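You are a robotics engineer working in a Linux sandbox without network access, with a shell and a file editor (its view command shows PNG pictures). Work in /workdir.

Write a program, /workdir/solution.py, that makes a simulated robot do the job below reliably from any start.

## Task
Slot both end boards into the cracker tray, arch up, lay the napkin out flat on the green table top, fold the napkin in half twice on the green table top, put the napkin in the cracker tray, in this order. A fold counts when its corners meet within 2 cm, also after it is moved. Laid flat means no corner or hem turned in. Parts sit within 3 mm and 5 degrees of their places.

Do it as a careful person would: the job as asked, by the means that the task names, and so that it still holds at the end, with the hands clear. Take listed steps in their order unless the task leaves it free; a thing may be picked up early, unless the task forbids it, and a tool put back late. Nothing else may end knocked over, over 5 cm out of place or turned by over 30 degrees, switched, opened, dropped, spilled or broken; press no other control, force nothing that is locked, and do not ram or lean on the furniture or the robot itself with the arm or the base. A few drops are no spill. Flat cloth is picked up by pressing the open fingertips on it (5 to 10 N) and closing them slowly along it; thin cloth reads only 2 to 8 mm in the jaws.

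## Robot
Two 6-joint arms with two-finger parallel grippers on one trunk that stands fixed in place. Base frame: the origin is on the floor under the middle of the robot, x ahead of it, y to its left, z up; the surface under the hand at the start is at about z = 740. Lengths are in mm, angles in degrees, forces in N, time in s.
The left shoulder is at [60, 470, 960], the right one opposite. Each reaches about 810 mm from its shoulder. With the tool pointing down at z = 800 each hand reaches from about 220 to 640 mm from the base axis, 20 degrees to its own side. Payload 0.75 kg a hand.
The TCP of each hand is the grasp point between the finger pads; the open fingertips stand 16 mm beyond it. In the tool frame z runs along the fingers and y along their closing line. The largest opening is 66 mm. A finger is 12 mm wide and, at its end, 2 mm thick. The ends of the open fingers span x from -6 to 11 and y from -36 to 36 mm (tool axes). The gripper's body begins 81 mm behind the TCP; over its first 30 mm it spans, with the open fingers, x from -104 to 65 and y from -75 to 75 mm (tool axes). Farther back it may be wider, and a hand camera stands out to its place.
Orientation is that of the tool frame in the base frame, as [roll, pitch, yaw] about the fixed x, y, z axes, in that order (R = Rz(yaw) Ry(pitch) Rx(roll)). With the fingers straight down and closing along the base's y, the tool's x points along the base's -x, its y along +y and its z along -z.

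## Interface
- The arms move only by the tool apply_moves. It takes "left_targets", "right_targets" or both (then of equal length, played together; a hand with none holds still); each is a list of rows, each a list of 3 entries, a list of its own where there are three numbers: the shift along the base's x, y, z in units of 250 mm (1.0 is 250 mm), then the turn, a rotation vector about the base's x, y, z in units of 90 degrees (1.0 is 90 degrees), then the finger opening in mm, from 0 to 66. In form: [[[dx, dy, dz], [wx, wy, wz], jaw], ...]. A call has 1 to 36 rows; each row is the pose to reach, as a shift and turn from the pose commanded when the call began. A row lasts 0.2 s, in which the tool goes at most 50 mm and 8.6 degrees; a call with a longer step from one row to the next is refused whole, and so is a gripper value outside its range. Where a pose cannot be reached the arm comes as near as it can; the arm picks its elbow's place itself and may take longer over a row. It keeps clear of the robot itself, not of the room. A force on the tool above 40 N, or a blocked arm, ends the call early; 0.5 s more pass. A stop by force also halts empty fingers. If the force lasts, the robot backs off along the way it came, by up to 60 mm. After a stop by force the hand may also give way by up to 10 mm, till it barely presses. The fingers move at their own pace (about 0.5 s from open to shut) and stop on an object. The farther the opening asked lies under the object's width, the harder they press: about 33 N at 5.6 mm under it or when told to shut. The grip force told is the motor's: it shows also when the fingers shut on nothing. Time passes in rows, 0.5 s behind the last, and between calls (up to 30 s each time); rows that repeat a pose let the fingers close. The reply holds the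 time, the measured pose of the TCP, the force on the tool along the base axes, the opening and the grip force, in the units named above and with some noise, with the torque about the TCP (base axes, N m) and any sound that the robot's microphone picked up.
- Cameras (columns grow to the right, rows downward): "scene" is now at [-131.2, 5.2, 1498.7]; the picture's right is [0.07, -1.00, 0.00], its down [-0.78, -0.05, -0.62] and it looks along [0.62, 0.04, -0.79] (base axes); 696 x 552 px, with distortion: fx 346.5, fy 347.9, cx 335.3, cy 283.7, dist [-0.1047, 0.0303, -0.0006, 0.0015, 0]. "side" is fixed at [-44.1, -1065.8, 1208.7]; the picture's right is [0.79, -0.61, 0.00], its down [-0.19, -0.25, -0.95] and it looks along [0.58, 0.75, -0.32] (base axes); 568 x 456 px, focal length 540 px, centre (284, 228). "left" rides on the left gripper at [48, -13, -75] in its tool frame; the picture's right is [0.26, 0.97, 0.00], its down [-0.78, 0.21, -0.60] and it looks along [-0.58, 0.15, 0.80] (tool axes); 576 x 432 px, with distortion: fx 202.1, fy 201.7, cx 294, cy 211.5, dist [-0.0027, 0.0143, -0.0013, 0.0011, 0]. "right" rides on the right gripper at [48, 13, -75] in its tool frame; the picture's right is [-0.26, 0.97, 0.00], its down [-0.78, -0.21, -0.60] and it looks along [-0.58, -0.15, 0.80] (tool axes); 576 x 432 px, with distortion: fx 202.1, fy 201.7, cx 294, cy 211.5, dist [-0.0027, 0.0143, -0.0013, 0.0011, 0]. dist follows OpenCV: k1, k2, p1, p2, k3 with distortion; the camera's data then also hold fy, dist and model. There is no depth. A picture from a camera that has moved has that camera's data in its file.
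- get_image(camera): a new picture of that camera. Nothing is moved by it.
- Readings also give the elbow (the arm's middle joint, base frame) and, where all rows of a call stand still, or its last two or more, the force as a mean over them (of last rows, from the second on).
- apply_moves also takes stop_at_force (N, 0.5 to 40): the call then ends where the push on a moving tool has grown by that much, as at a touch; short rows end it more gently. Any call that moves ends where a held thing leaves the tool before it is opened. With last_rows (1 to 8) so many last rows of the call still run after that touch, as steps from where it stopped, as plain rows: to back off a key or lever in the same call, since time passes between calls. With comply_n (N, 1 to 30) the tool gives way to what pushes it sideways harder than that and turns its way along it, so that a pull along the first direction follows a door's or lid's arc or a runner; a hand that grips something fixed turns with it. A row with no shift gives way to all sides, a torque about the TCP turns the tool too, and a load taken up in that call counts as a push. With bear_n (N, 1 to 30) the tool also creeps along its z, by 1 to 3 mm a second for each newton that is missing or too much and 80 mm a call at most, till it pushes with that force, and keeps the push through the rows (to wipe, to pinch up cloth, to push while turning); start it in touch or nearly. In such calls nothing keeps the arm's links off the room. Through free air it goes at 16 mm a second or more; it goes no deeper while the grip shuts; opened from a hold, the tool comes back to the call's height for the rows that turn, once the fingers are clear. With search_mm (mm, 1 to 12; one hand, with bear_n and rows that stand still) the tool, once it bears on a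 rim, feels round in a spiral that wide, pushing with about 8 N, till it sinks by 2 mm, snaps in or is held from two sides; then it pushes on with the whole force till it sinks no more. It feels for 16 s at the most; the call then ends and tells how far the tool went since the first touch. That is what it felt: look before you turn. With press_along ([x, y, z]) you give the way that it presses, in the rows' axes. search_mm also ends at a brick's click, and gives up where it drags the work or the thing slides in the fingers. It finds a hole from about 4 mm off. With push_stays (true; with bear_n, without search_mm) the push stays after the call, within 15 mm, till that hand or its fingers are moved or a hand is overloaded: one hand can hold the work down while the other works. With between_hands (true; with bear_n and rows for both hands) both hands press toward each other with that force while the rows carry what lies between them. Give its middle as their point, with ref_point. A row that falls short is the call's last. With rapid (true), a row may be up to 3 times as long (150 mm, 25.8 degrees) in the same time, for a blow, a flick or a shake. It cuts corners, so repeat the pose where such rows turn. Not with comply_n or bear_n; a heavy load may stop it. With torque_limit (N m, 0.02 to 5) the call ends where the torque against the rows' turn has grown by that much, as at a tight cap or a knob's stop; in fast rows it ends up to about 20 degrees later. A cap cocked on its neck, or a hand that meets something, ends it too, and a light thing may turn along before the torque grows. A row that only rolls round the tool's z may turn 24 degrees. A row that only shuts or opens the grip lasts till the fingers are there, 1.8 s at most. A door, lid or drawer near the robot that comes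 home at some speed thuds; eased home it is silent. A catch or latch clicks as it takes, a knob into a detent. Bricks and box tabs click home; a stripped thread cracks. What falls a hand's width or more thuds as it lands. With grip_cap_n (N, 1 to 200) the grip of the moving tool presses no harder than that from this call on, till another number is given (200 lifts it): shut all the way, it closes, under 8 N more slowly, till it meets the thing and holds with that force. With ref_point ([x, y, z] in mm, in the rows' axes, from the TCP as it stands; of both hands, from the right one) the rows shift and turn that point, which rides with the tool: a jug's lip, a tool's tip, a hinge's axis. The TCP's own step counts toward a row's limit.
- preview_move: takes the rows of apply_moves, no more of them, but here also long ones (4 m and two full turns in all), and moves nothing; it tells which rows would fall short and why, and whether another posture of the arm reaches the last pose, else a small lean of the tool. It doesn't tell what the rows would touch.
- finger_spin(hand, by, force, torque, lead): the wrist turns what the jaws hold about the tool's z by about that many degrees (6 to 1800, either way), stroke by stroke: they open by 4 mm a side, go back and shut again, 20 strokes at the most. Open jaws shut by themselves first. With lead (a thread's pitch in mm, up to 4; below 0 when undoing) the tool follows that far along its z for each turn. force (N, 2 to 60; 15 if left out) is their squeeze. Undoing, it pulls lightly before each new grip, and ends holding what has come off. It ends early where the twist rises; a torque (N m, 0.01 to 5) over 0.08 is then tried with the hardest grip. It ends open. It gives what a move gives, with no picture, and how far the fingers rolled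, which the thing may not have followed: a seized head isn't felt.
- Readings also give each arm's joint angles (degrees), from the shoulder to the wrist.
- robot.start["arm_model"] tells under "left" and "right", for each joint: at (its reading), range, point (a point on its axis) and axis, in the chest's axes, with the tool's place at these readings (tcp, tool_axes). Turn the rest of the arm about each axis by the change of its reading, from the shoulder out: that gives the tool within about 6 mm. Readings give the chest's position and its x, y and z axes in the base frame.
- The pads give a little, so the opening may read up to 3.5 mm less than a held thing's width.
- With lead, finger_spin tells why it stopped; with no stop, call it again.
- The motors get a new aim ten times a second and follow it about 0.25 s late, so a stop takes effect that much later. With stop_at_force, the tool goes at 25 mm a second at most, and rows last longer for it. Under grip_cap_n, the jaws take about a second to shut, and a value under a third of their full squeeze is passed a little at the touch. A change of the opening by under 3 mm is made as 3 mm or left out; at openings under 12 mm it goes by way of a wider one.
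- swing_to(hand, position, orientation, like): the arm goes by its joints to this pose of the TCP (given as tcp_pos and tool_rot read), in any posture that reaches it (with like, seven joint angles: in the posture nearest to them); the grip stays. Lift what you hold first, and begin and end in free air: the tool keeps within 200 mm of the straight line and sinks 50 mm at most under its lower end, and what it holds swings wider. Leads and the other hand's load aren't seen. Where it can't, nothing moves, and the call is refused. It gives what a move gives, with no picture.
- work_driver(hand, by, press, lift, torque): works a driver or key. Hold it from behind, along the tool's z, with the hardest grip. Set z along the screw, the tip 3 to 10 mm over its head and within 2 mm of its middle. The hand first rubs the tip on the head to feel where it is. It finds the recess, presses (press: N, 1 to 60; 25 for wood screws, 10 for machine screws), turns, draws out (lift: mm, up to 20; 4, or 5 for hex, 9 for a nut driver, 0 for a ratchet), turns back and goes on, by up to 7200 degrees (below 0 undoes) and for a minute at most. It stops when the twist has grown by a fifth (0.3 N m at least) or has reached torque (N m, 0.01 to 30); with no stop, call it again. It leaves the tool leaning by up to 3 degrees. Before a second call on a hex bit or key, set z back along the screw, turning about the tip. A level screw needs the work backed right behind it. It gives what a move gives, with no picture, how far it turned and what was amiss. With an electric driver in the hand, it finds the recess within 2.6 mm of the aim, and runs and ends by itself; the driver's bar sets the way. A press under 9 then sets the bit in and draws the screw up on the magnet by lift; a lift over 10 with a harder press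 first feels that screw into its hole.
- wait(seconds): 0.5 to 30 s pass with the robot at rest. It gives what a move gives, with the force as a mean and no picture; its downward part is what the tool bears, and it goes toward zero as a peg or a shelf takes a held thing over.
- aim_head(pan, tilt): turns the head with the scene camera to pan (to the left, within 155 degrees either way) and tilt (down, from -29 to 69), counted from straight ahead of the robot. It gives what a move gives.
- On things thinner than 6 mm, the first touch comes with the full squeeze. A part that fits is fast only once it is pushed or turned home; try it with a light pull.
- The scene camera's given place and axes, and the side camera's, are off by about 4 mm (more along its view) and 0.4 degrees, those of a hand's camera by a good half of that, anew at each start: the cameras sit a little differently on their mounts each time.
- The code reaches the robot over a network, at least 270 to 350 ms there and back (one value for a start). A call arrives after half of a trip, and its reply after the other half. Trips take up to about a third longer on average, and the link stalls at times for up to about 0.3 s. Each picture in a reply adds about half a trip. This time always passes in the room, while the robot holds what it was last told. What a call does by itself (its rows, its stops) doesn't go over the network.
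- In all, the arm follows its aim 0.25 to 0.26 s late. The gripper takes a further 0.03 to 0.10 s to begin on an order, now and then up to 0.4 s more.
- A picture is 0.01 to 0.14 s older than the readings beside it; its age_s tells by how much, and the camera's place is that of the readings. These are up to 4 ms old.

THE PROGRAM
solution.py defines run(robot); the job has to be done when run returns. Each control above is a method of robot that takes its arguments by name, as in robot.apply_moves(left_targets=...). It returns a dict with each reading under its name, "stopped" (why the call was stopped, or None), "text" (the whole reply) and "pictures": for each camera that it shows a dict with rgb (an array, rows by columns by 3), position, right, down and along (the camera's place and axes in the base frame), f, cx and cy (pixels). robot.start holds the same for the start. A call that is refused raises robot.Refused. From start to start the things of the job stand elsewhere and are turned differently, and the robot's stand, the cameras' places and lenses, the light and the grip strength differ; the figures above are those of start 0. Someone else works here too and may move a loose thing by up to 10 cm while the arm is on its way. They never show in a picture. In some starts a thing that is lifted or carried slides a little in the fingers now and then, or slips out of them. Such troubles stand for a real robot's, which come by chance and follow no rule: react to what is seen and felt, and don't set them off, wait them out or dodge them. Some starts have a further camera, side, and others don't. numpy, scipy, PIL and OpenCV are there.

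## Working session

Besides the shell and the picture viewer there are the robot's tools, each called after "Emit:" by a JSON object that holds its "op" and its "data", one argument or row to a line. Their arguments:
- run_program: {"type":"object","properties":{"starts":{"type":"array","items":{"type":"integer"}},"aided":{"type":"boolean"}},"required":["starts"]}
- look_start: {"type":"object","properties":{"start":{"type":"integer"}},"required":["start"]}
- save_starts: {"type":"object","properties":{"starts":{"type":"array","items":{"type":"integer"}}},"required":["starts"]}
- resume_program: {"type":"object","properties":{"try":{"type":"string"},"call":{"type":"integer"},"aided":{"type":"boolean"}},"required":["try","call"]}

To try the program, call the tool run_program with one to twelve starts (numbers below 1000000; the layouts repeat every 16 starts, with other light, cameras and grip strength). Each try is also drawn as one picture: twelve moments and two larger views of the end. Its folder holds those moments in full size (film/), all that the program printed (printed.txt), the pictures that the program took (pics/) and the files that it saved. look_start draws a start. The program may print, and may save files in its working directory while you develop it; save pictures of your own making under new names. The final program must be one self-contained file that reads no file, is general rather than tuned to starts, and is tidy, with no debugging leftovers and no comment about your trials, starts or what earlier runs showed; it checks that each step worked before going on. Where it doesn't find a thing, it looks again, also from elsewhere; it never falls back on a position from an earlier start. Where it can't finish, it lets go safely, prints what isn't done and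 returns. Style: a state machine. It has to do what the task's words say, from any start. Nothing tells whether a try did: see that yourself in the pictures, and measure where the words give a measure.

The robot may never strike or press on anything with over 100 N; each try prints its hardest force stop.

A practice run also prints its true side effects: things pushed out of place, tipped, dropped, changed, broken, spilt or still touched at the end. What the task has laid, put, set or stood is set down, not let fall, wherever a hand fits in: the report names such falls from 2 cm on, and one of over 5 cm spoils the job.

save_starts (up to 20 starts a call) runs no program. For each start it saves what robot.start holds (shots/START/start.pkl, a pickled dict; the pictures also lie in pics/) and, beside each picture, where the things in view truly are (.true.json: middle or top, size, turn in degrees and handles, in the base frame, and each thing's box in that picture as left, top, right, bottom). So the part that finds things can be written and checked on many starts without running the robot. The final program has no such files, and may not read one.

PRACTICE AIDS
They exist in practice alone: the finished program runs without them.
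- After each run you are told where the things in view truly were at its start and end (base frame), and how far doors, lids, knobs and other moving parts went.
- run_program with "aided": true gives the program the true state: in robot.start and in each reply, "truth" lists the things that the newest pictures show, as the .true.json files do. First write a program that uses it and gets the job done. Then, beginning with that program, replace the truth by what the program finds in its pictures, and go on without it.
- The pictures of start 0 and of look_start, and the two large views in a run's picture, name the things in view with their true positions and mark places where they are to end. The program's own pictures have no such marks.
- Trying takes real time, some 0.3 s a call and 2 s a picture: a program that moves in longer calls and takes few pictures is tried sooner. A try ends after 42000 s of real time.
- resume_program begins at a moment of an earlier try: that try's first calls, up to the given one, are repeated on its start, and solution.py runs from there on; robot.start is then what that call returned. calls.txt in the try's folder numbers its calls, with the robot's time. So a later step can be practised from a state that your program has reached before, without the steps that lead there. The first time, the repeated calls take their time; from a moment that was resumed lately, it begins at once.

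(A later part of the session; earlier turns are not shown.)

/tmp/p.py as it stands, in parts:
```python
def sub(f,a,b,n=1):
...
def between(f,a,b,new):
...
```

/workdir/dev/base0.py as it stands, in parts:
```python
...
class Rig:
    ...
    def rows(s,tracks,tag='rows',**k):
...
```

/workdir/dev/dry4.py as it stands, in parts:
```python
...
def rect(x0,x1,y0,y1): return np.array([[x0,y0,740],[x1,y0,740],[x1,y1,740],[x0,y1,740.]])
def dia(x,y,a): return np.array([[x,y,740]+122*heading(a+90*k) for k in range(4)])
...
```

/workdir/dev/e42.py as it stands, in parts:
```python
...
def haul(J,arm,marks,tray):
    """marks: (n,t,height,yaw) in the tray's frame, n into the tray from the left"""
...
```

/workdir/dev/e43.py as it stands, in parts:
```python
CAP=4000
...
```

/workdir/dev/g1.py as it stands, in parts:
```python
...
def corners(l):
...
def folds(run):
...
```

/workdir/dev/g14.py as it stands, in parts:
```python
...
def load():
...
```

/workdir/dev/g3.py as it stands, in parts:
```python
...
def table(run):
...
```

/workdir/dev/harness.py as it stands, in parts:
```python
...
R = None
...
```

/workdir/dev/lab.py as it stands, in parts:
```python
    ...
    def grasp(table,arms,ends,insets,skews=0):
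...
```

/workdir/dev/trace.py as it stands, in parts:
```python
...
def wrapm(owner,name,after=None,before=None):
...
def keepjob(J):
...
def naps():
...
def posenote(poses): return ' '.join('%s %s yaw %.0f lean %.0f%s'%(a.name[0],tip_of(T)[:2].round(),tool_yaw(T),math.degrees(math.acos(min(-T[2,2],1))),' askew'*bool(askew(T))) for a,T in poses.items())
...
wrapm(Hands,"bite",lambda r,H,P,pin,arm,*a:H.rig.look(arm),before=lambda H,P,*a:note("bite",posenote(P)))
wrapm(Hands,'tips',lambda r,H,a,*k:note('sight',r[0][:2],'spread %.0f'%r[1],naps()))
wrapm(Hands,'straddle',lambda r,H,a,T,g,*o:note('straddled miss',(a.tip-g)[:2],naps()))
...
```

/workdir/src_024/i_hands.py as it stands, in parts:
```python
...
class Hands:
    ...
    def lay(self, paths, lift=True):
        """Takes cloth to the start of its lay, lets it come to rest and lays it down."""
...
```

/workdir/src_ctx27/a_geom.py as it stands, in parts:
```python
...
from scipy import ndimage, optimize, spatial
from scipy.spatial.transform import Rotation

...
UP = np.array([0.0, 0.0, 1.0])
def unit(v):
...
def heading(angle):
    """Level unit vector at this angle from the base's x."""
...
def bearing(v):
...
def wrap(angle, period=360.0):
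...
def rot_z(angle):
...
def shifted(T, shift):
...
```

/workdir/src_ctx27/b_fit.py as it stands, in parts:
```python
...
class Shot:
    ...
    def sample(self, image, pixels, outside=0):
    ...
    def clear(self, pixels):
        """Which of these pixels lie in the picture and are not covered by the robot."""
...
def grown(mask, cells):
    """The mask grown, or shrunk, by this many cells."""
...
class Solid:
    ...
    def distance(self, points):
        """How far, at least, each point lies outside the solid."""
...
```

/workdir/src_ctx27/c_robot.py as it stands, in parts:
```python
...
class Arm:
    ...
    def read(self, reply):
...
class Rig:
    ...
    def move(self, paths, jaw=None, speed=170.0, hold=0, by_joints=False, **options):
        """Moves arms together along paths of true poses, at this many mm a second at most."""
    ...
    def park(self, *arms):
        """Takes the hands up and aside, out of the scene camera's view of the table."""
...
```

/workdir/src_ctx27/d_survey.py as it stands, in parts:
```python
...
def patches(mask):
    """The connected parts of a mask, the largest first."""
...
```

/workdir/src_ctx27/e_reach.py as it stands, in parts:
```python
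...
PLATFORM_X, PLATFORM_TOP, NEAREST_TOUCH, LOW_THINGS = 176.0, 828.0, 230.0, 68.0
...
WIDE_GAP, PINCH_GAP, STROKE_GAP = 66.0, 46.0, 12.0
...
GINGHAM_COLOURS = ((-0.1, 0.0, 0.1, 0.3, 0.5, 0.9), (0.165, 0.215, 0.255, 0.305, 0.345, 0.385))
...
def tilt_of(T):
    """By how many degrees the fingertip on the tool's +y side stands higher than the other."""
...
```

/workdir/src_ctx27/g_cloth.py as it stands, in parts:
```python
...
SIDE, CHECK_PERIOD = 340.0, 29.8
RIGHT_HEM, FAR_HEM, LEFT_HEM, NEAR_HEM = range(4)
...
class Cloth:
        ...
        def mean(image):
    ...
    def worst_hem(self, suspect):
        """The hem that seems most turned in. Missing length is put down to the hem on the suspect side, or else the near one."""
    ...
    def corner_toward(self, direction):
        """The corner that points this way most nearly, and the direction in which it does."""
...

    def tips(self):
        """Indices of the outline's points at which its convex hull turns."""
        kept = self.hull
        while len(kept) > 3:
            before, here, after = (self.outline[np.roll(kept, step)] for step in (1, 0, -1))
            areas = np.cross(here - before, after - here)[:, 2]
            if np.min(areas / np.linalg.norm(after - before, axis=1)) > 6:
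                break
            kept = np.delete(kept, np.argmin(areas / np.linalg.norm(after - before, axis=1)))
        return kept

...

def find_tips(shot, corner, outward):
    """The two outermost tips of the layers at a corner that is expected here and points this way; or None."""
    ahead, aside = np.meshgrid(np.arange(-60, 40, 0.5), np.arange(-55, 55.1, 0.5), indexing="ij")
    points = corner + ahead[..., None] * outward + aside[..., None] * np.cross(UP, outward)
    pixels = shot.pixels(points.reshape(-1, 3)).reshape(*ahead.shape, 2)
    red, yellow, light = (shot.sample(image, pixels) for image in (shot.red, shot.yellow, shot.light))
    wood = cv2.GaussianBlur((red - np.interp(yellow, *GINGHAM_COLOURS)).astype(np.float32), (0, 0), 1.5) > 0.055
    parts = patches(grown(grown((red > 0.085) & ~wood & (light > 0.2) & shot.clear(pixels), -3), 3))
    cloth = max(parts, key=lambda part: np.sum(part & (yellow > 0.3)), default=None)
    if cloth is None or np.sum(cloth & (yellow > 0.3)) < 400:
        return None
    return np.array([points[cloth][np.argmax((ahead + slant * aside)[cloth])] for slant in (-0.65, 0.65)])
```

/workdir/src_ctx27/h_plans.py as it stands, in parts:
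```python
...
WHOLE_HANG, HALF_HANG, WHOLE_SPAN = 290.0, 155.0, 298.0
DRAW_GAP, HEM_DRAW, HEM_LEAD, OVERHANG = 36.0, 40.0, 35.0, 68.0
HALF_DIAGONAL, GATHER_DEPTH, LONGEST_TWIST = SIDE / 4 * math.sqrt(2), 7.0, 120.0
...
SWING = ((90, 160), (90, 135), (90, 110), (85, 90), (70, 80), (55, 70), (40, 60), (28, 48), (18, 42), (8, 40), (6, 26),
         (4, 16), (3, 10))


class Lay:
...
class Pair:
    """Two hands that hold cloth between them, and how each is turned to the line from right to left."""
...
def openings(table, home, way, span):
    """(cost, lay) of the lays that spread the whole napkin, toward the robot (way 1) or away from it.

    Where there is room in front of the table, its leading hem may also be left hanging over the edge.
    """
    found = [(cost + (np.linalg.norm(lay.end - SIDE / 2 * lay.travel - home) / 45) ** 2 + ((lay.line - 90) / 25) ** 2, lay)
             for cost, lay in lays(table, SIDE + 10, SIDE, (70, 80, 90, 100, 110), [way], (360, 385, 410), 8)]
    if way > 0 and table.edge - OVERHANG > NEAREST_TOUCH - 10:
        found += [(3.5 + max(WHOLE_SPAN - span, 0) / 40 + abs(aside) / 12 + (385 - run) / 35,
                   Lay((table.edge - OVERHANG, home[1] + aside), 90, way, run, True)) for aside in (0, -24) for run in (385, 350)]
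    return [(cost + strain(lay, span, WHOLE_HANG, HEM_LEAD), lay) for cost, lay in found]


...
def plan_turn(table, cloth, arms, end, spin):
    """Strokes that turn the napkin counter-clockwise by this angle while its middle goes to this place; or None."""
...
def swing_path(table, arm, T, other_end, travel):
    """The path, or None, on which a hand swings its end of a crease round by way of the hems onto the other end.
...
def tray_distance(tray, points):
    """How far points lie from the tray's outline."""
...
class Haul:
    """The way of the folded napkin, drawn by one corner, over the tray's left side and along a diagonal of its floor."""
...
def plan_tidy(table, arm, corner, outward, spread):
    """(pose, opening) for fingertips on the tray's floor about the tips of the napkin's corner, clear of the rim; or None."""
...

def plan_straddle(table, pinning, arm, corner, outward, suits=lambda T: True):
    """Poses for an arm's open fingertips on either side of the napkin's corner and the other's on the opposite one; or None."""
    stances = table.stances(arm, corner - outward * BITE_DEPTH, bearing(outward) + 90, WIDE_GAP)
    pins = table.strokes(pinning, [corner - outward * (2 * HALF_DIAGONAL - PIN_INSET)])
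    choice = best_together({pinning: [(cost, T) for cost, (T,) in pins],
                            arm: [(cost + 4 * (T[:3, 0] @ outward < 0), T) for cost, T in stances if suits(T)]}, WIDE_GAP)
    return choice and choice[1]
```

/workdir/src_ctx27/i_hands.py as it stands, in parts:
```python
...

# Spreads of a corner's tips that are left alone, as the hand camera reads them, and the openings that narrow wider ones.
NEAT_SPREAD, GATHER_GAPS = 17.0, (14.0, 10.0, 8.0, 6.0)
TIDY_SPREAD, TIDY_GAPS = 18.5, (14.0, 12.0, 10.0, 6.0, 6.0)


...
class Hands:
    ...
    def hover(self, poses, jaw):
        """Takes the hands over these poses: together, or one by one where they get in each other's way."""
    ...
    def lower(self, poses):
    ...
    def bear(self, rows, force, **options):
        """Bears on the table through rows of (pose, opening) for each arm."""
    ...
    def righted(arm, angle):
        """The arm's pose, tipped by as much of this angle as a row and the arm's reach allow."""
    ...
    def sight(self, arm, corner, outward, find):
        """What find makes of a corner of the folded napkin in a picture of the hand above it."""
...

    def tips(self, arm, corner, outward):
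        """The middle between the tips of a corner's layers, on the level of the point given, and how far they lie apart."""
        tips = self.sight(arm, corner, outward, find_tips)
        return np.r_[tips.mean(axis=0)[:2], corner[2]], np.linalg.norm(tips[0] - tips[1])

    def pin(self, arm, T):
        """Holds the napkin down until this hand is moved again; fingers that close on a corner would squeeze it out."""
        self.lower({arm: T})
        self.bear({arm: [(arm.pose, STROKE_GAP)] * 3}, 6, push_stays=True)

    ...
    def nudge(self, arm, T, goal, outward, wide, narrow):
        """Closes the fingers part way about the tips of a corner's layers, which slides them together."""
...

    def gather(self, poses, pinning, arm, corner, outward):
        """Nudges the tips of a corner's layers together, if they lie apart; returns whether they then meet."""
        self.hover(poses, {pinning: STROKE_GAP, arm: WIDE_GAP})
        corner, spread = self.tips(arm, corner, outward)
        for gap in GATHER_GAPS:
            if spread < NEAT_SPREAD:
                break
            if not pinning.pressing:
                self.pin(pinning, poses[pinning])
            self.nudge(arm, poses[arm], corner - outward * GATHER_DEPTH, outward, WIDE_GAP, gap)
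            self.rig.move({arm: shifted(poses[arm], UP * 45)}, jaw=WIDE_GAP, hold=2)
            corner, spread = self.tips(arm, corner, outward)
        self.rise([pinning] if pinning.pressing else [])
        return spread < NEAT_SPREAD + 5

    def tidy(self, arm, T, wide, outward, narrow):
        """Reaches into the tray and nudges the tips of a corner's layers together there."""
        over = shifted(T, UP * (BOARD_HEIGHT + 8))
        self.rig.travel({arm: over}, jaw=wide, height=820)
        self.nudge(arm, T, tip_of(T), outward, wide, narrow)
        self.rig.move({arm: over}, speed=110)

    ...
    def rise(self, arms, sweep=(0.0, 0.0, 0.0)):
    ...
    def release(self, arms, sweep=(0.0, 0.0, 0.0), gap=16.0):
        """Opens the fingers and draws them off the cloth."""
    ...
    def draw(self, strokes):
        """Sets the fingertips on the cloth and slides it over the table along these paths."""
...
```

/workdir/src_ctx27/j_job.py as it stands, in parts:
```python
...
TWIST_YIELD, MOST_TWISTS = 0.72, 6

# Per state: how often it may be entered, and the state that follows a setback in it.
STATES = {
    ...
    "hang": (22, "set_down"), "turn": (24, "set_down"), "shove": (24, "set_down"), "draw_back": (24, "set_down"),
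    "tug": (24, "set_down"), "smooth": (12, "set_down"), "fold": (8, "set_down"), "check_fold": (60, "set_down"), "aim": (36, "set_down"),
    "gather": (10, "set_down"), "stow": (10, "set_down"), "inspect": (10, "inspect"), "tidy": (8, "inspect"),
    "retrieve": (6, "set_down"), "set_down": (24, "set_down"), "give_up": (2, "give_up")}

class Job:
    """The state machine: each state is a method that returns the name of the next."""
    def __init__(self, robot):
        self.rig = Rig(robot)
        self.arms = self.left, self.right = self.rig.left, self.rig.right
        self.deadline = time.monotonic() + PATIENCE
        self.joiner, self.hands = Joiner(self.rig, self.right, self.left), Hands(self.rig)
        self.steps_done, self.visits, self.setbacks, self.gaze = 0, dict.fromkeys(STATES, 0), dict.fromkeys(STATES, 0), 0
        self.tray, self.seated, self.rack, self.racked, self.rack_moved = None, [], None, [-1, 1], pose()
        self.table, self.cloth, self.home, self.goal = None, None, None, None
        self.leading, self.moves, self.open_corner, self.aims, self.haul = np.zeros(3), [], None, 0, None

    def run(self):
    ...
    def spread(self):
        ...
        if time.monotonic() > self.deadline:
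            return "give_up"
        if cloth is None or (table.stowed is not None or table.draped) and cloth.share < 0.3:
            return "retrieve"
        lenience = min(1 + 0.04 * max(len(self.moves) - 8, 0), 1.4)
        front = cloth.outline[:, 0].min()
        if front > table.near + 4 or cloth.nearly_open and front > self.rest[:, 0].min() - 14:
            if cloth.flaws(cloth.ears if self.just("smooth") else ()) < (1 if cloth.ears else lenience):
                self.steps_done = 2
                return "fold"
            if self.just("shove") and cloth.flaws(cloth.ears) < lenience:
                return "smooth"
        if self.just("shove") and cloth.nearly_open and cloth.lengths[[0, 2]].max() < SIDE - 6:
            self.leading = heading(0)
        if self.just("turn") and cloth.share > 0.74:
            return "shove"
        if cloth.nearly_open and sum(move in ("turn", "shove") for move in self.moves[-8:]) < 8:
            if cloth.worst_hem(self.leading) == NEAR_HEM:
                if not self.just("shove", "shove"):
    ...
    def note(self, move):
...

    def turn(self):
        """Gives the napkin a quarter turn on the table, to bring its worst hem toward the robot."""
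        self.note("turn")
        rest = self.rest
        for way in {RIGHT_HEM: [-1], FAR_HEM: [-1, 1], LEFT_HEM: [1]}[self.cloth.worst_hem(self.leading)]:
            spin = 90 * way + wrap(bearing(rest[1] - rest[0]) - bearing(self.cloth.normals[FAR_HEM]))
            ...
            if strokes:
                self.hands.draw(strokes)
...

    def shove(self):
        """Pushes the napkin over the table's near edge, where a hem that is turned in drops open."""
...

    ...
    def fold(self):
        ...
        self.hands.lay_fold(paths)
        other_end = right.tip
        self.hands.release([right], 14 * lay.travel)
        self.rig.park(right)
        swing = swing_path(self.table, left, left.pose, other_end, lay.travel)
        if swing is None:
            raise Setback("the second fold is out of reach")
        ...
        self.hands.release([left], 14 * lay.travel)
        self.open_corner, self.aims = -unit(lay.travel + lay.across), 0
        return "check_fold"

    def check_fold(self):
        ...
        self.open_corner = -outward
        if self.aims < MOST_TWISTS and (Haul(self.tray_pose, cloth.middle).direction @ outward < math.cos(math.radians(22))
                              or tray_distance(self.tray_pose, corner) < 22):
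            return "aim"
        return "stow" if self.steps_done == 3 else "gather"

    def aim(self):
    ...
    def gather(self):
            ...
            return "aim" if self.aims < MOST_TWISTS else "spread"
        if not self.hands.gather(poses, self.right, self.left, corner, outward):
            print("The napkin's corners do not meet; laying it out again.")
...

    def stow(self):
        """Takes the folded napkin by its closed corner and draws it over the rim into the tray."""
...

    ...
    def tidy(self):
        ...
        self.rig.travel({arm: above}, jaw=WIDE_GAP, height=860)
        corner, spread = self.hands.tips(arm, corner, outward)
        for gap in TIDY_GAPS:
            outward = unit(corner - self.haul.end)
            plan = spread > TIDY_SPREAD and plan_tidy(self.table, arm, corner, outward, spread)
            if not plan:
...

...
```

View /workdir/v/a.png

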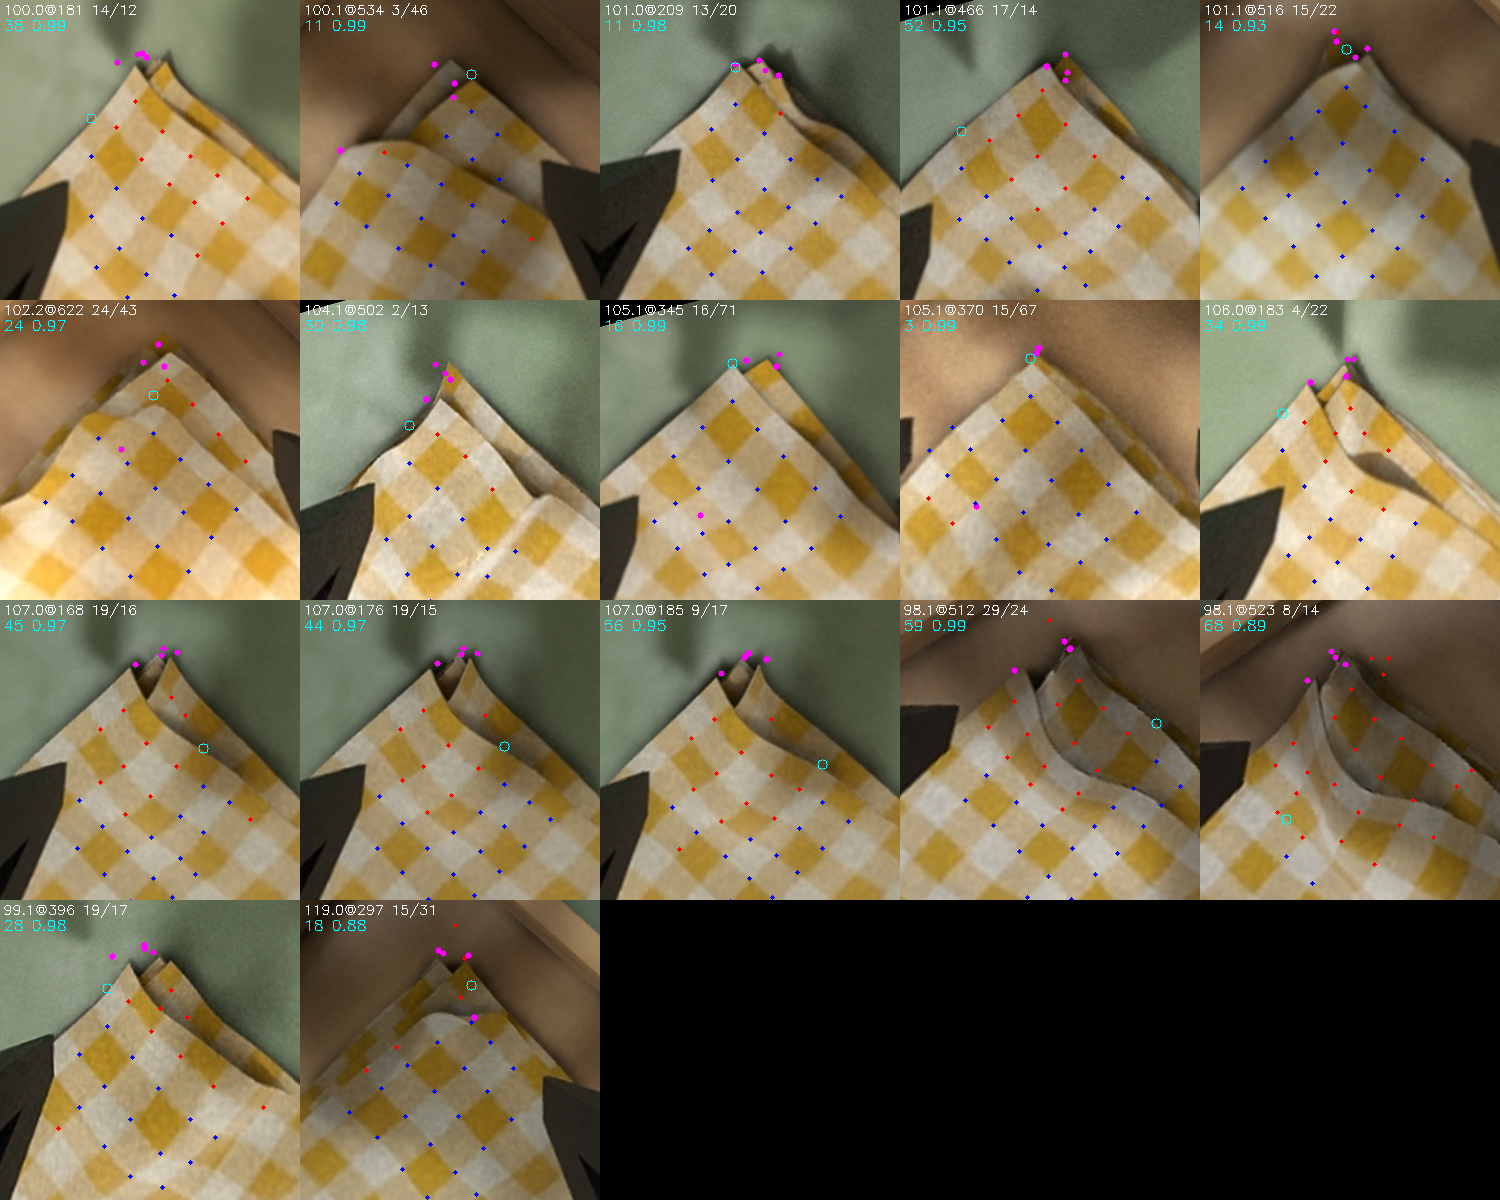

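```bash
cd /workdir/dev; cat > top.py <<'E'
LEAST=float(os.environ.get('LEAST',0.89)); TOL=float(os.environ.get('TOL',4.5)); VAL=float(os.environ.get('VAL',0.86))
def find_top_tip(shot, corner, outward, dbg=None):
    """The tip of the uppermost layer at such a corner: as far out as its checks follow each other in order; or None."""
    u, v = np.meshgrid(np.arange(-90, 20, 1.0), np.arange(-90, 20, 1.0), indexing="ij")
    points = corner + u[..., None] * (rot_z(45) @ outward) + v[..., None] * (rot_z(-45) @ outward)
    pixels = shot.pixels(points.reshape(-1, 3)).reshape(*u.shape, 2)
    yellow, light = shot.sample(shot.yellow, pixels), shot.sample(shot.light * np.exp(shot.red), pixels)
    cloth = grown((shot.sample(shot.red, pixels) > 0.085) & shot.clear(pixels), -5)
    shade = np.interp(yellow - np.median(yellow[:60, :60]), [-0.15, 0, 0.45], [-1, 0, 1]).astype(np.float32)
    step, nodes, sc = np.clip(np.arange(-7, 8, dtype=np.float32) / 1.5, -1, 1), [], []
    for kind in itertools.product((-1, 1), (-1, 1)):
        match = np.pad(cv2.matchTemplate(shade, kind[0] * step[:, None] + kind[1] * step, cv2.TM_CCOEFF_NORMED), 7)
        found = (match > LEAST) & (match == ndimage.maximum_filter(match, 9)) & cloth
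        nodes += [(*cell, *kind) for cell in np.argwhere(found)]; sc+=list(match[found])
    if len(nodes) < 4:
        return None
    cells, kinds = np.hsplit(np.array(nodes), 2)
    unlike = kinds[:, None] != kinds
    linked = (np.abs(np.abs(cells[:, None] - cells) - CHECK_PERIOD / 2 * unlike).max(axis=2) < TOL) & (unlike.sum(axis=2) == 1)
    for a, b in np.argwhere(linked):
        way = light[tuple(np.linspace(cells[a], cells[b], 15).round().astype(int).T)]
        linked[a, b] = way.min() > VAL * way[[0, -1]].min()
    labels = sparse.csgraph.connected_components(linked)[1]
    top = np.flatnonzero(labels == np.bincount(labels, 200.0 - cells.sum(axis=1)).argmax())
    last = top[cells[top].sum(axis=1).argmax()]
    if dbg is not None: dbg.update(shade=shade, cells=cells, top=list(top)+[last], last=last, sc=sc)
    return points[tuple(cells[last])] + outward * 15
E
for L in 0.8 0.93 0.88; do VAL=$L python3 g14.py; done
```

```text
7:2/3 8:3/7 8:9/11 8:10/10 10:12/12 11:12/12 11:12/13 11:13/12 12:4/8 12:5/13 12:18/18 13:3/12 13:14/14 14:2/11 14:2/15 14:8/14 14:8/30 15:2/8 15:2/17 15:17/17 15:19/20 16:17/18 16:19/21 17:3/11 17:3/15 17:9/20 17:15/17 17:19/19 17:20/20 17:20/20 18:12/12 18:12/17 18:13/18 18:14/18 18:15/18 19:16/15 19:17/17 19:21/21 19:22/22 20:13/12 20:18/18 20:20/21 20:22/22 21:2/19 21:4/15 21:6/20 22:3/20 22:4/22 22:5/21 22:24/24 23:2/24 23:5/18 23:15/15 23:28/28 24:4/23 24:4/27 24:5/22 24:22/18 24:25/21 24:27/27 24:29/28 25:3/18 25:5/13 25:7/23 25:7/26 25:24/24 26:28/28 27:3/23 28:5/11 28:15/27 28:29/29 29:3/22 30:22/33 30:31/32 30:34/31 31:13/30 31:14/29 31:15/20 31:33/34 32:34/35 33:35/35 34:33/34 34:37/37 35:37/37 36:35/15 36:37/38 37:37/37 37:39/39 38:39/39 38:40/40 38:40/40 38:40/41 40:12/32 40:40/41 40:49/49 41:8/39 42:15/15 43:45/45 44:24/24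 45:12/20 46:48/47 47:3/11 47:7/35 47:47/47 47:50/49 54:10/56 54:54/55 67:15/3 70:7/75 72:16/17 75:21/94 76:5/47
13
7:2/3 8:3/7 8:9/11 8:10/10 10:12/12 11:12/12 11:12/13 11:13/12 12:4/8 12:5/13 12:18/18 13:3/12 13:14/14 14:2/11 14:2/15 14:8/14 14:8/30 15:2/8 15:2/17 15:17/17 15:19/20 16:17/18 16:19/21 17:3/11 17:3/15 17:9/20 17:15/17 17:19/19 17:20/20 17:20/20 18:12/12 18:12/17 18:13/18 18:14/18 18:15/18 19:16/15 19:17/17 19:21/21 19:22/22 20:13/12 20:18/18 20:20/21 20:22/22 21:2/19 21:4/15 21:6/20 22:3/20 22:4/22 22:5/21 22:24/24 23:2/24 23:5/18 23:15/15 23:28/28 24:4/23 24:4/27 24:5/22 24:22/18 24:25/21 24:27/27 24:29/28 25:3/18 25:5/13 25:7/23 25:7/26 25:24/24 26:28/28 27:3/23 28:5/11 28:15/27 28:29/29 29:3/22 30:22/33 30:31/32 30:34/31 31:13/30 31:14/21 31:15/20 31:33/34 32:34/35 33:35/35 34:33/34 34:37/37 35:37/37 36:35/15 36:37/38 37:37/37 37:39/39 38:39/39 38:40/40 38:40/40 38:40/41 40:12/26 40:40/41 40:49/49 41:8/39 42:15/15 43:45/45 44:24/24 45:12/30 46:48/47 47:3/32 47:7/35 47:47/47 47:50/49 54:10/56 54:54/55 67:15/3 70:7/75 72:16/17 75:21/94 76:5/47
12
7:2/3 8:3/7 8:9/11 8:10/10 10:12/12 11:12/12 11:12/13 11:13/12 12:4/8 12:5/13 12:18/18 13:3/12 13:14/14 14:2/11 14:2/15 14:8/14 14:8/30 15:2/8 15:2/17 15:17/17 15:19/20 16:17/18 16:19/21 17:3/11 17:3/15 17:9/20 17:15/17 17:19/19 17:20/20 17:20/20 18:12/12 18:12/17 18:13/18 18:14/18 18:15/18 19:16/15 19:17/17 19:21/21 19:22/22 20:13/12 20:18/18 20:20/21 20:22/22 21:2/19 21:4/15 21:6/20 22:3/20 22:4/22 22:5/21 22:24/24 23:2/24 23:5/18 23:15/15 23:28/28 24:4/23 24:4/27 24:5/22 24:22/18 24:25/21 24:27/27 24:29/28 25:3/18 25:5/13 25:7/23 25:7/26 25:24/24 26:28/28 27:3/23 28:5/11 28:15/27 28:29/29 29:3/22 30:22/33 30:31/32 30:34/31 31:13/30 31:14/29 31:15/20 31:33/34 32:34/35 33:35/35 34:33/34 34:37/37 35:37/37 36:35/15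 36:37/38 37:37/37 37:39/39 38:39/39 38:40/40 38:40/40 38:40/41 40:12/26 40:40/41 40:49/49 41:8/39 42:15/15 43:45/45 44:24/24 45:12/20 46:48/47 47:3/32 47:7/35 47:47/47 47:50/49 54:10/56 54:54/55 67:15/3 70:7/75 72:16/17 75:21/94 76:5/47
12
```

View /workdir/v/a.png

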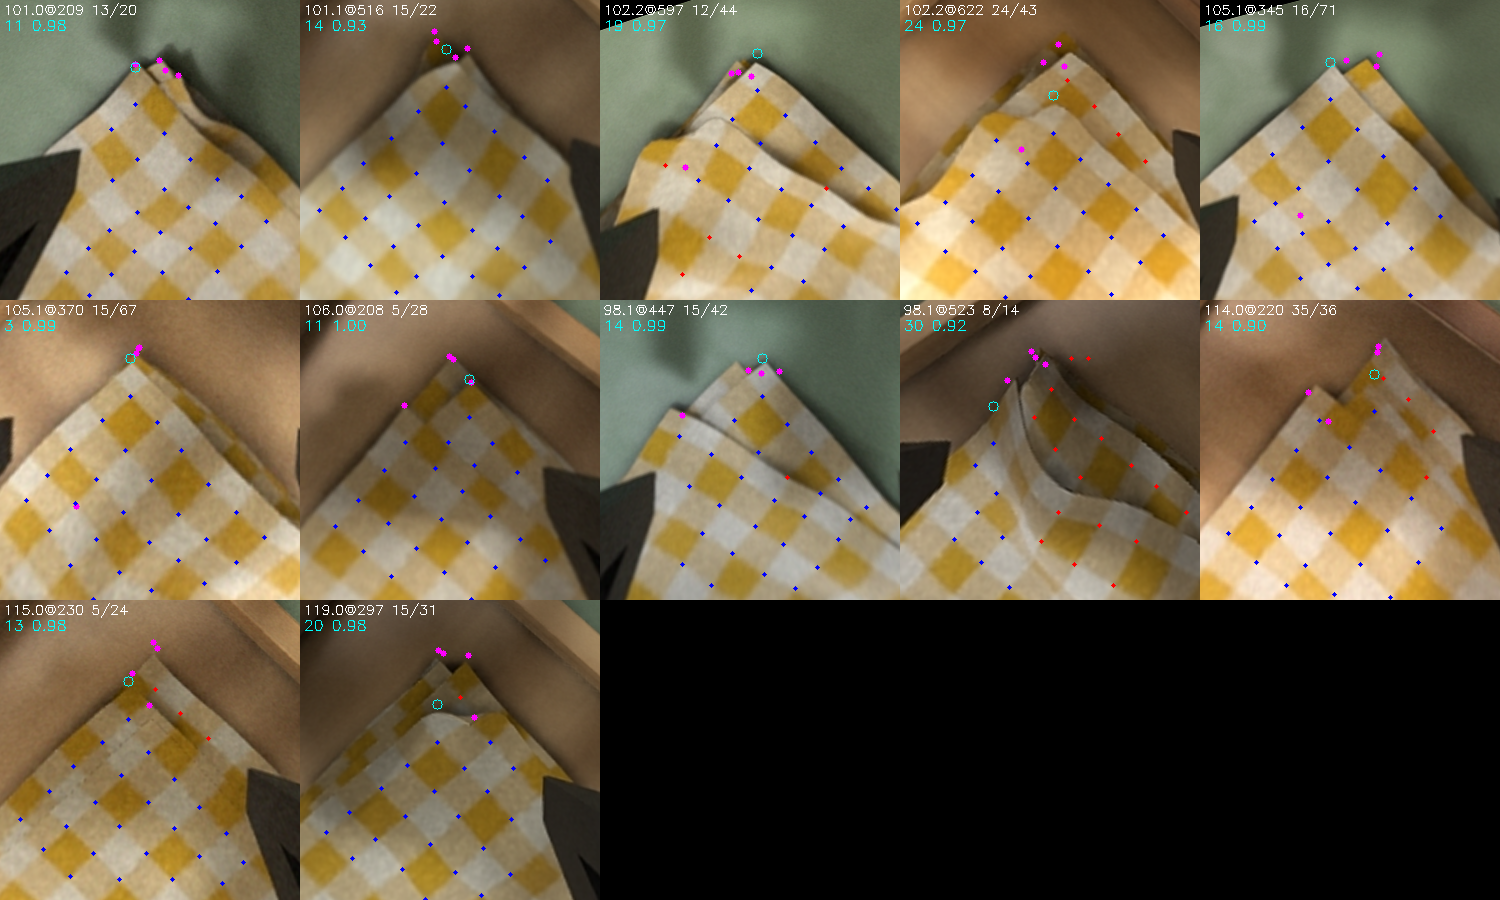

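```bash
cd /workdir/dev; head -22 ../src/a_geom.py; cat > ed1.py <<'E'
from p import *
between('g_cloth','def find_tips(',None,'''def find_tips(shot, corner, outward):
    """The two outermost tips of the layers at a corner that is expected here and points this way, and the top one's; or None."""
    ahead, aside = np.meshgrid(np.arange(-60, 40, 0.5), np.arange(-55, 55.1, 0.5), indexing="ij")
    points = corner + ahead[..., None] * outward + aside[..., None] * np.cross(UP, outward)
    pixels = shot.pixels(points.reshape(-1, 3)).reshape(*ahead.shape, 2)
    red, yellow, light = (shot.sample(image, pixels) for image in (shot.red, shot.yellow, shot.light))
    wood = cv2.GaussianBlur((red - np.interp(yellow, *GINGHAM_COLOURS)).astype(np.float32), (0, 0), 1.5) > 0.055
    parts = patches(grown(grown((red > 0.085) & ~wood & (light > 0.2) & shot.clear(pixels), -3), 3))
    cloth = max(parts, key=lambda part: np.sum(part & (yellow > 0.3)), default=None)
    if cloth is None or np.sum(cloth & (yellow > 0.3)) < 400:
        return None
    tips = [points[cloth][np.argmax((ahead + slant * aside)[cloth])] for slant in (-0.65, 0.65)]
    top = find_top_tip(shot, np.mean(tips, axis=0), outward)
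    return np.array(tips if top is None else tips + [top])


def find_top_tip(shot, corner, outward):
    """The tip of the top layer at a corner: as far out as its checks follow each other in order, with no hem between; or None."""
    u, v = np.meshgrid(np.arange(-90, 20, 1.0), np.arange(-90, 20, 1.0), indexing="ij")
    points = corner + u[..., None] * (rot_z(45) @ outward) + v[..., None] * (rot_z(-45) @ outward)
    pixels = shot.pixels(points.reshape(-1, 3)).reshape(*u.shape, 2)
    red, yellow, light = (shot.sample(image, pixels) for image in (shot.red, shot.yellow, shot.light * np.exp(shot.red)))
    cloth = grown((red > 0.085) & shot.clear(pixels), -5)
    shade = np.interp(yellow - np.median(yellow[:60, :60]), [-0.15, 0, 0.45], [-1, 0, 1]).astype(np.float32)
    step, crossings = np.clip(np.arange(-7, 8, dtype=np.float32) / 1.5, -1, 1), []
    for kind in itertools.product((-1, 1), (-1, 1)):
        match = np.pad(cv2.matchTemplate(shade, kind[0] * step[:, None] + kind[1] * step, cv2.TM_CCOEFF_NORMED), 7)
        crossings += [(*cell, *kind) for cell in np.argwhere((match > 0.89) & (match == ndimage.maximum_filter(match, 9)) & cloth)]
    if len(crossings) < 8:
        return None
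    cells, kinds = np.hsplit(np.array(crossings), 2)
    unlike = kinds[:, None] != kinds
    linked = (np.abs(np.abs(cells[:, None] - cells) - CHECK_PERIOD / 2 * unlike).max(axis=2) < 4.5) & (unlike.sum(axis=2) == 1)
    for a, b in np.argwhere(linked):
        way = light[tuple(np.linspace(cells[a], cells[b], 15).round().astype(int).T)]
        linked[a, b] = way.min() > 0.92 * way[[0, -1]].min()
    layers = csgraph.connected_components(linked)[1]
    top = cells[layers == np.bincount(layers, 200.0 - cells.sum(axis=1)).argmax()]
    return points[tuple(top[top.sum(axis=1).argmax()])] + outward * 13.5
''')
sub('i_hands','''# Spreads of a corner's tips that are left alone, as the hand camera reads them, and the openings that narrow wider ones.
NEAT_SPREAD, GATHER_GAPS = 17.0, (14.0, 10.0, 8.0, 6.0)
TIDY_SPREAD, TIDY_GAPS = 18.5, (14.0, 12.0, 10.0, 6.0, 6.0)''','''# Spreads of a corner's tips that are left alone, as the hand camera reads them, and the openings that narrow wider ones.
NEAT_SPREAD, GATHER_GAPS = 17.0, (14.0, 10.0, 8.0, 6.0)
TIDY_SPREAD, TIDY_GAPS = 18.5, (14.0, 12.0, 10.0, 6.0, 6.0)
IRON_FORCE = 10.0''')
between('i_hands','    def tips(self','    def pin(','''    def tips(self, arm, corner, outward):
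        """The middle between a corner's outermost tips, on the level given; how far those lie apart, and how far any two."""
        tips = self.sight(arm, corner, outward, find_tips)
        distances = spatial.distance.pdist(tips)
        return np.r_[tips[:2, :2].mean(axis=0), corner[2]], distances[0], distances.max()

''')
between('i_hands','    def gather(self','    def tidy(','''    def gather(self, poses, pinning, arm, corner, outward, neat):
        """Nudges the tips of a corner's layers together, if they lie farther apart than is neat; returns how far they then do."""
        self.hover(poses, {pinning: STROKE_GAP, arm: WIDE_GAP})
        corner, width, spread = self.tips(arm, corner, outward)
        for gap in GATHER_GAPS:
            if width < neat:
                break
            if not pinning.pressing:
                self.pin(pinning, poses[pinning])
            self.nudge(arm, poses[arm], corner - outward * GATHER_DEPTH, outward, WIDE_GAP, gap)
            self.rig.move({arm: shifted(poses[arm], UP * 45)}, jaw=WIDE_GAP, hold=2)
            corner, width, spread = self.tips(arm, corner, outward)
        self.rise([pinning] if pinning.pressing else [])
        return spread

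    def iron(self, arm, poses):
        """Bears on a crease in each of these poses while the fingertips part along it."""
        self.hover({arm: poses[0]}, STROKE_GAP)
        for T in poses:
            self.rig.move({arm: shifted(T, UP * 35)}, jaw=STROKE_GAP, speed=120)
            self.lower({arm: T})
            self.bear({arm: [(arm.pose, STROKE_GAP)] * 3}, IRON_FORCE)
            level = self.righted(arm, -1.3 * tilt_of(arm.pose))
            self.bear({arm: [(level, jaw) for jaw in (STROKE_GAP, *np.linspace(STROKE_GAP, WIDE_GAP, 7), WIDE_GAP)]}, IRON_FORCE)
            self.rig.move({arm: shifted(arm.pose, UP * 35)}, speed=100)

''')
sub('h_plans','''    Where there is room in front of the table, its leading hem may also be left hanging over the edge.
''','''    Where there is room in front of the table, a whole hem that leads may also be left hanging over the edge.
''')
sub('h_plans','if way > 0 and table.edge - OVERHANG > NEAREST_TOUCH - 10:','if way > 0 and span > WHOLE_SPAN - 33 and table.edge - OVERHANG > NEAREST_TOUCH - 10:')
sub('h_plans','''def plan_straddle(''','''def plan_ironing(table, arms, start, end, inward):
    """(arm, poses) for open fingertips that stand just inside a crease, one after the other along it; or None."""
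    along, options = unit(end - start), []
    for arm in arms:
        stances = [table.stances(arm, point, bearing(along), WIDE_GAP)
                   for point in np.linspace(start + 42 * along, end - 38 * along, 3) + 11 * inward]
        for way in (inward, -inward):
            alike = [[(cost, T) for cost, T in found if T[:3, 0] @ way > 0] for found in stances]
            best = [min(found, key=lambda stance: stance[0]) for found in alike if found]
            if best:
                options.append((sum(cost - 10 for cost, _ in best), arm, [T for _, T in best]))
    return min(options, key=lambda option: option[0])[1:] if options else None


def plan_straddle(''')
sub('j_job','''# Per state:''','''# The hand camera's reading up to which the corners of a fold meet, and the skew from which a flat napkin is turned.
MEETING, WRONG_BIAS = 21.0, 3.0

# Per state:''')
sub('j_job','''    "tug": (24, "set_down"), "smooth": (12, "set_down"), "fold": (8, "set_down"), "check_fold": (60, "set_down"), "aim": (36, "set_down"),
    "gather": (10, "set_down"), "stow": (10, "set_down"), "inspect": (10, "inspect"), "tidy": (8, "inspect"),
    "retrieve": (6, "set_down"), "set_down": (24, "set_down"), "give_up": (2, "give_up")}''','''    "tug": (24, "set_down"), "smooth": (16, "set_down"), "turn_bias": (16, "set_down"), "fold": (8, "set_down"),
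    "check_fold": (99, "set_down"), "aim": (40, "set_down"), "gather": (18, "set_down"), "iron": (18, "set_down"),
    "stow": (10, "set_down"), "inspect": (10, "inspect"), "tidy": (8, "inspect"),
    "retrieve": (6, "set_down"), "set_down": (24, "set_down"), "give_up": (2, "give_up")}''')
sub('j_job','''        self.leading, self.moves, self.open_corner, self.aims, self.haul = np.zeros(3), [], None, 0, None
''','''        self.leading, self.moves, self.bias_turns = np.zeros(3), [], 0
        self.open_corner, self.aims, self.chores, self.haul = None, 0, [], None
''')
sub('j_job','''                self.steps_done = 2
                return "fold"
''','''                self.steps_done = 2
                return "turn_bias" if cloth.skew > WRONG_BIAS and self.bias_turns < 2 else "fold"
''')
between('j_job','    def turn(self)','    def shove(self)','''    def quarter_turn(self, ways):
        """Turns the napkin on the table in the first of these ways (1 is counter-clockwise) that can be; returns whether it did."""
        self.note("turn")
        rest = self.rest
        for way in ways:
            spin = 90 * way + wrap(bearing(rest[1] - rest[0]) - bearing(self.cloth.normals[FAR_HEM]))
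            strokes = plan_turn(self.table, self.cloth, self.arms, rest.mean(axis=0), spin)
            if strokes:
                self.hands.draw(strokes)
                self.leading = rot_z(90 * way) @ self.leading
                return True
        return False

    def turn(self):
        """Brings the napkin's worst hem toward the robot."""
        ways = {RIGHT_HEM: [-1], LEFT_HEM: [1]}.get(self.cloth.worst_hem(self.leading), [-1, 1])
        return "spread" if self.quarter_turn(ways) else "hang"

    def turn_bias(self):
        """Turns a napkin whose weave gives along the wrong diagonal. Along the other, that makes up for the second fold's thickness."""
        self.bias_turns += 1
        return "spread" if self.quarter_turn([-1, 1]) else "fold"

''')
sub('j_job','''        other_end = right.tip
        self.hands.release([right], 14 * lay.travel)
        self.rig.park(right)
        swing = swing_path(self.table, left, left.pose, other_end, lay.travel)
        if swing is None:''','''        grasp, other_end = Pair(poses), right.tip
        beyond = 2 * (grasp.middle - self.cloth.corners.mean(axis=0)) @ heading(grasp.line) + SWING_LAG
        self.hands.release([right], 14 * lay.travel)
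        self.rig.park(right)
        swing = (swing_path(self.table, left, left.pose, other_end - beyond * lay.across, lay.travel)
                 or swing_path(self.table, left, left.pose, other_end, lay.travel))
        if swing is None:''')
sub('h_plans','''         (4, 16), (3, 10))
''','''         (4, 16), (3, 10))
SWING_LAG = 5.0
''')
sub('j_job','''        self.open_corner, self.aims = -unit(lay.travel + lay.across), 0
''','''        self.open_corner, self.aims, self.bias_turns = -unit(lay.travel + lay.across), 0, 0
        self.chores = ["gather", "iron", "iron", "gather"]
''')
sub('j_job','''        if self.aims < MOST_TWISTS and (Haul(self.tray_pose, cloth.middle).direction @ outward < math.cos(math.radians(22))
                              or tray_distance(self.tray_pose, corner) < 22):
            return "aim"
        return "stow" if self.steps_done == 3 else "gather"
''','''        astray = Haul(self.tray_pose, cloth.middle).direction @ outward < math.cos(math.radians(22))
        if self.aims < MOST_TWISTS and (astray or tray_distance(self.tray_pose, corner) < 22):
            return "aim"
        self.steps_done = 2 if self.chores else 3
        return self.chores[0] if self.chores else "stow"
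''')
between('j_job','        if not self.hands.gather(','    def stow(self)','''        slack = 5 * ("iron" in self.chores)
        if not self.meet(self.hands.gather(poses, self.right, self.left, corner, outward, NEAT_SPREAD + slack) - slack):
            print("The napkin's corners do not meet; laying it out again.")
            return "spread"
        self.chores.pop(0)
        return "check_fold"

    def meet(self, spread):
        """Whether corners that are seen this far apart meet; a doubtful reading counts for less after several folds."""
        return spread < MEETING + max(self.moves.count("fold") - 2, 0)

    def iron(self):
        """Presses one of the two creases sharp, so that the layers keep their places when the napkin is moved."""
        self.chores.pop(0)
        open_corner, outward = self.cloth.corner_toward(self.open_corner)
        start, end = (self.cloth.corner_toward(rot_z(angle) @ outward)[0] for angle in (180, 90 if "iron" in self.chores else -90))
        plan = plan_ironing(self.table, self.arms, start, end, unit(open_corner - end))
        if plan:
            self.hands.iron(*plan)
        return "check_fold"

''')
sub('j_job','''        corner, spread = self.hands.tips(arm, corner, outward)
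        for gap in TIDY_GAPS:
            outward = unit(corner - self.haul.end)
            plan = spread > TIDY_SPREAD and plan_tidy(self.table, arm, corner, outward, spread)''','''        corner, width, spread = self.hands.tips(arm, corner, outward)
        for gap in TIDY_GAPS:
            outward = unit(corner - self.haul.end)
            plan = width > TIDY_SPREAD and plan_tidy(self.table, arm, corner, outward, width)''')
sub('j_job','''            corner, spread = self.hands.tips(arm, corner, outward)
        self.rig.park(arm)
        if spread > TIDY_SPREAD + 3.5:''','''            corner, width, spread = self.hands.tips(arm, corner, outward)
        self.rig.park(arm)
        if not self.meet(spread):''')
E
python3 ed1.py; sed -i 's/^from scipy.spatial.transform import Rotation/from scipy.sparse import csgraph\nfrom scipy.spatial.transform import Rotation/' ../src/a_geom.py; grep -n import ../src/a_geom.py; cat dry4.py; cat e43.py
```

```text
"""Assembles the cracker tray, lays the napkin flat, folds it twice and puts it in the tray."""
import itertools
import math
import time

import cv2
import numpy as np
from scipy import ndimage, optimize, spatial
from scipy.spatial.transform import Rotation

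# ---------------------------------------------------------------- geometry (mm, degrees)

TABLE_Z = 740.0
UP = np.array([0.0, 0.0, 1.0])


def unit(v):
    v = np.asarray(v, float)
    return v / max(np.linalg.norm(v), 1e-9)


def heading(angle):
2:import itertools
3:import math
4:import time
6:import cv2
7:import numpy as np
8:from scipy import ndimage, optimize, spatial
9:from scipy.sparse import csgraph
10:from scipy.spatial.transform import Rotation
# dry run with a synthetic cloth: dry3.py picture state:shape ...
from dummy import *
os.makedirs('/tmp/dry',exist_ok=True); os.chdir('/tmp/dry')
st=pickle.load(open('/workdir/shots/1/start.pkl','rb'))
G={}; exec(compile(open('/workdir/solution.py').read().replace('*10)%2','*0)+1'),'solution.py','exec'),G)
G['Job'].orient=lambda J:(J.search(J.track_tray,'t'),'spread')[1]
G['find_corner']=lambda s,c,o:c; B=[30,20,10,40,22,10]; G['find_tips']=lambda s,c,o,*a:np.array([c,c+[B.pop(0) if B else 2,0,0]])
D=Dummy(st,None); D.pic=picture('/workdir/runs/093_start33/pics/047_scene.png')
def rect(x0,x1,y0,y1): return np.array([[x0,y0,740],[x1,y0,740],[x1,y1,740],[x0,y1,740.]])
def dia(x,y,a): return np.array([[x,y,740]+122*heading(a+90*k) for k in range(4)])
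shapes=[rect(291,637,-22,324),rect(350,522,30,202),dia(440,130,50),dia(440,130,-40),dia(440,130,-80),dia(440,130,-80),dia(440,130,-80),dia(440,130,-80)]
def nxt(J):
    J.rig.park(*J.arms); t=J.table=G['Table'](J.rig.look(),J.tray_pose)
    if not shapes: raise SystemExit
    P=shapes.pop(0)
    if P is not None: t.cloth=t.chart.polygon(P); t.red=cv2.GaussianBlur(t.cloth.astype(np.float32),(0,0),0.7)
    J.cloth=G['Cloth'](t); J.home=G['free_middle'](t); return t,J.cloth
G['Job'].view_napkin=nxt
try: G['run'](D)
except SystemExit: pass
t=open('dev.txt').read(); print('\n',len(t.split('\n')),'lines;',[l[:150] for l in t.split('\n') if 'HOOK' in l or 'SETBACK' in l or 'Error' in l or ' lay ' in l][:8])
CAP=4000
def experiment(R):
    J=Job(R); state='orient'; seq=''
    while state!='done':
        if time.time()-R.t0>CAP and state in("hang","drag","shove","turn","retrieve","peel"): seq+='$'; break
        seq+={'spread':'','check_fold':'','set_down':'!','shove':'i','smooth':'m','draw_back':'','stow':'T','fold':'F','fetch_board':'b','seat_board':'','orient':'','count_boards':'?'}.get(state,state[0])
        state=J.step(state)
    keepjob(J); print(seq,J.steps_done,naps()[-62:])
```

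```bash
cd /workdir/dev; python3 - <<'E'
s=open('trace.py').read()
s=s.replace("'spread %.0f'%r[1],naps()))","'spread %.0f all %.0f'%r[1:],naps()))")
s+="wrapm(Hands,'iron',lambda r,H,*a:note('ironed',naps()),before=lambda H,a,P:note('iron',*[posenote({a:T}) for T in P]))\n"
open('trace.py','w').write(s)
open('e43.py','w').write('''CAP=3000
def experiment(R):
    J=Job(R); J.deadline+=1e5; state='orient'; seq=''
    while state!='done':
        if time.time()-R.t0>CAP and state in("hang","drag","shove","turn","retrieve","peel"): seq+='$'; break
        seq+={'spread':'','check_fold':'','set_down':'!','shove':'i','smooth':'m','draw_back':'','stow':'T','fold':'F','fetch_board':'b','seat_board':'','orient':'','count_boards':'?','tidy':'y','inspect':'','tug':'u','turn_bias':'B','iron':'I'}.get(state,state[0])
        state=J.step(state)
    keepjob(J); print(); print(seq,J.steps_done,naps()[-26:])
''')
s=open('dry4.py').read()
s=s.replace("shapes=[rect(291,637,-22,324),rect(350,522,30,202),dia(440,130,50),dia(440,130,-40),dia(440,130,-80),dia(440,130,-80),dia(440,130,-80),dia(440,130,-80)]",
"shapes=[rect(291,637,-22,324)+[[0,-5,0],[0,5,0],[0,5,0],[0,-5,0]],rect(291,637,-22,324),rect(350,522,30,202),dia(440,130,50),dia(440,130,-40)]+[dia(440,130,-80)]*8")
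open('dry4.py','w').write(s)
E
cd ..; ./build.sh dev/trace.py dev/e43.py; cd dev; time python3 dry4.py; grep -n "iron\|sight" /tmp/dry/dev.txt | cut -c1-200
cat > g15.py <<'E'
from g14 import *
exec(open('../src/g_cloth.py').read())
S=load(); rows=[]
for s in S:
    t=find_tips(s['shot'],s['c'],s['o']); rows.append((round(s['true']),round(spatial.distance.pdist(t).max())))
print(' '.join('%d:%d'%r for r in sorted(rows)))
E
python3 g15.py
```

```text
3139 solution.py
orient; spread; turn bias; spread; fold; check fold; aim; check fold; aim; check fold; aim; check fold; gather; check fold; iron; check fold; iron; check fold; gather; check fold; stow; inspect; The napkin is not all in the tray; laying it out again.
spread; peel; spread; hang; draw back; calls 166 sim 360 real 11

 111 lines; ['[11 t28 r6] lay end [350. 194.] line 90 travel [-1.  0.] run 225', '[159 t341 r11] lay end [230. 158.] line 90 travel [-1.  0.] run 385  l [265. 307.] yaw -91 lean 0 r [265.   9.] yaw -90 lean 0']
40:[57 t149 r7] sight [433.  251.2] spread 30 all 30 unseen
46:[68 t162 r7] sight [443.  251.2] spread 20 all 20 unseen
48:[71 t170 r8] ===== iron
49:[71 t170 r8] iron l [431.  37.] yaw -125 lean 5 l [395.  69.] yaw -125 lean 0 l [356.  96.] yaw -125 lean 0
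56:[90 t200 r8] ironed unseen
58:[92 t205 r8] ===== iron
59:[92 t205 r8] iron l [481.  46.] yaw 145 lean 15 l [508.  85.] yaw 145 lean 10 l [535. 124.] yaw 145 lean 10
66:[111 t236 r8] ironed unseen
70:[115 t247 r9] sight [423.  251.2] spread 10 all 10 unseen
7:5 8:8 8:10 8:11 10:12 11:12 11:12 11:13 12:9 12:13 12:18 13:14 13:14 14:13 14:15 14:16 14:55 15:8 15:17 15:18 15:20 16:20 16:21 17:11 17:17 17:18 17:19 17:20 17:20 17:21 18:12 18:18 18:19 18:19 18:20 19:15 19:17 19:21 19:22 20:12 20:19 20:21 20:22 21:17 21:20 21:21 22:21 22:22 22:22 22:24 23:15 23:19 23:25 23:28 24:18 24:21 24:24 24:24 24:27 24:27 24:28 25:15 25:18 25:24 25:24 25:28 26:28 27:7 28:27 28:28 28:29 29:24 30:22 30:31 30:32 31:22 31:30 31:31 31:34 32:35 33:35 34:34 34:37 35:37 36:16 36:38 37:37 37:39 38:39 38:40 38:40 38:41 40:27 40:41 40:49 41:39 42:15 43:45 44:24 45:30 46:47 47:33 47:37 47:47 47:49 54:55 54:58 67:3 70:76 72:17 75:94 76:48
real	0m12.052s
user	0m15.066s
sys	0m0.365s
```

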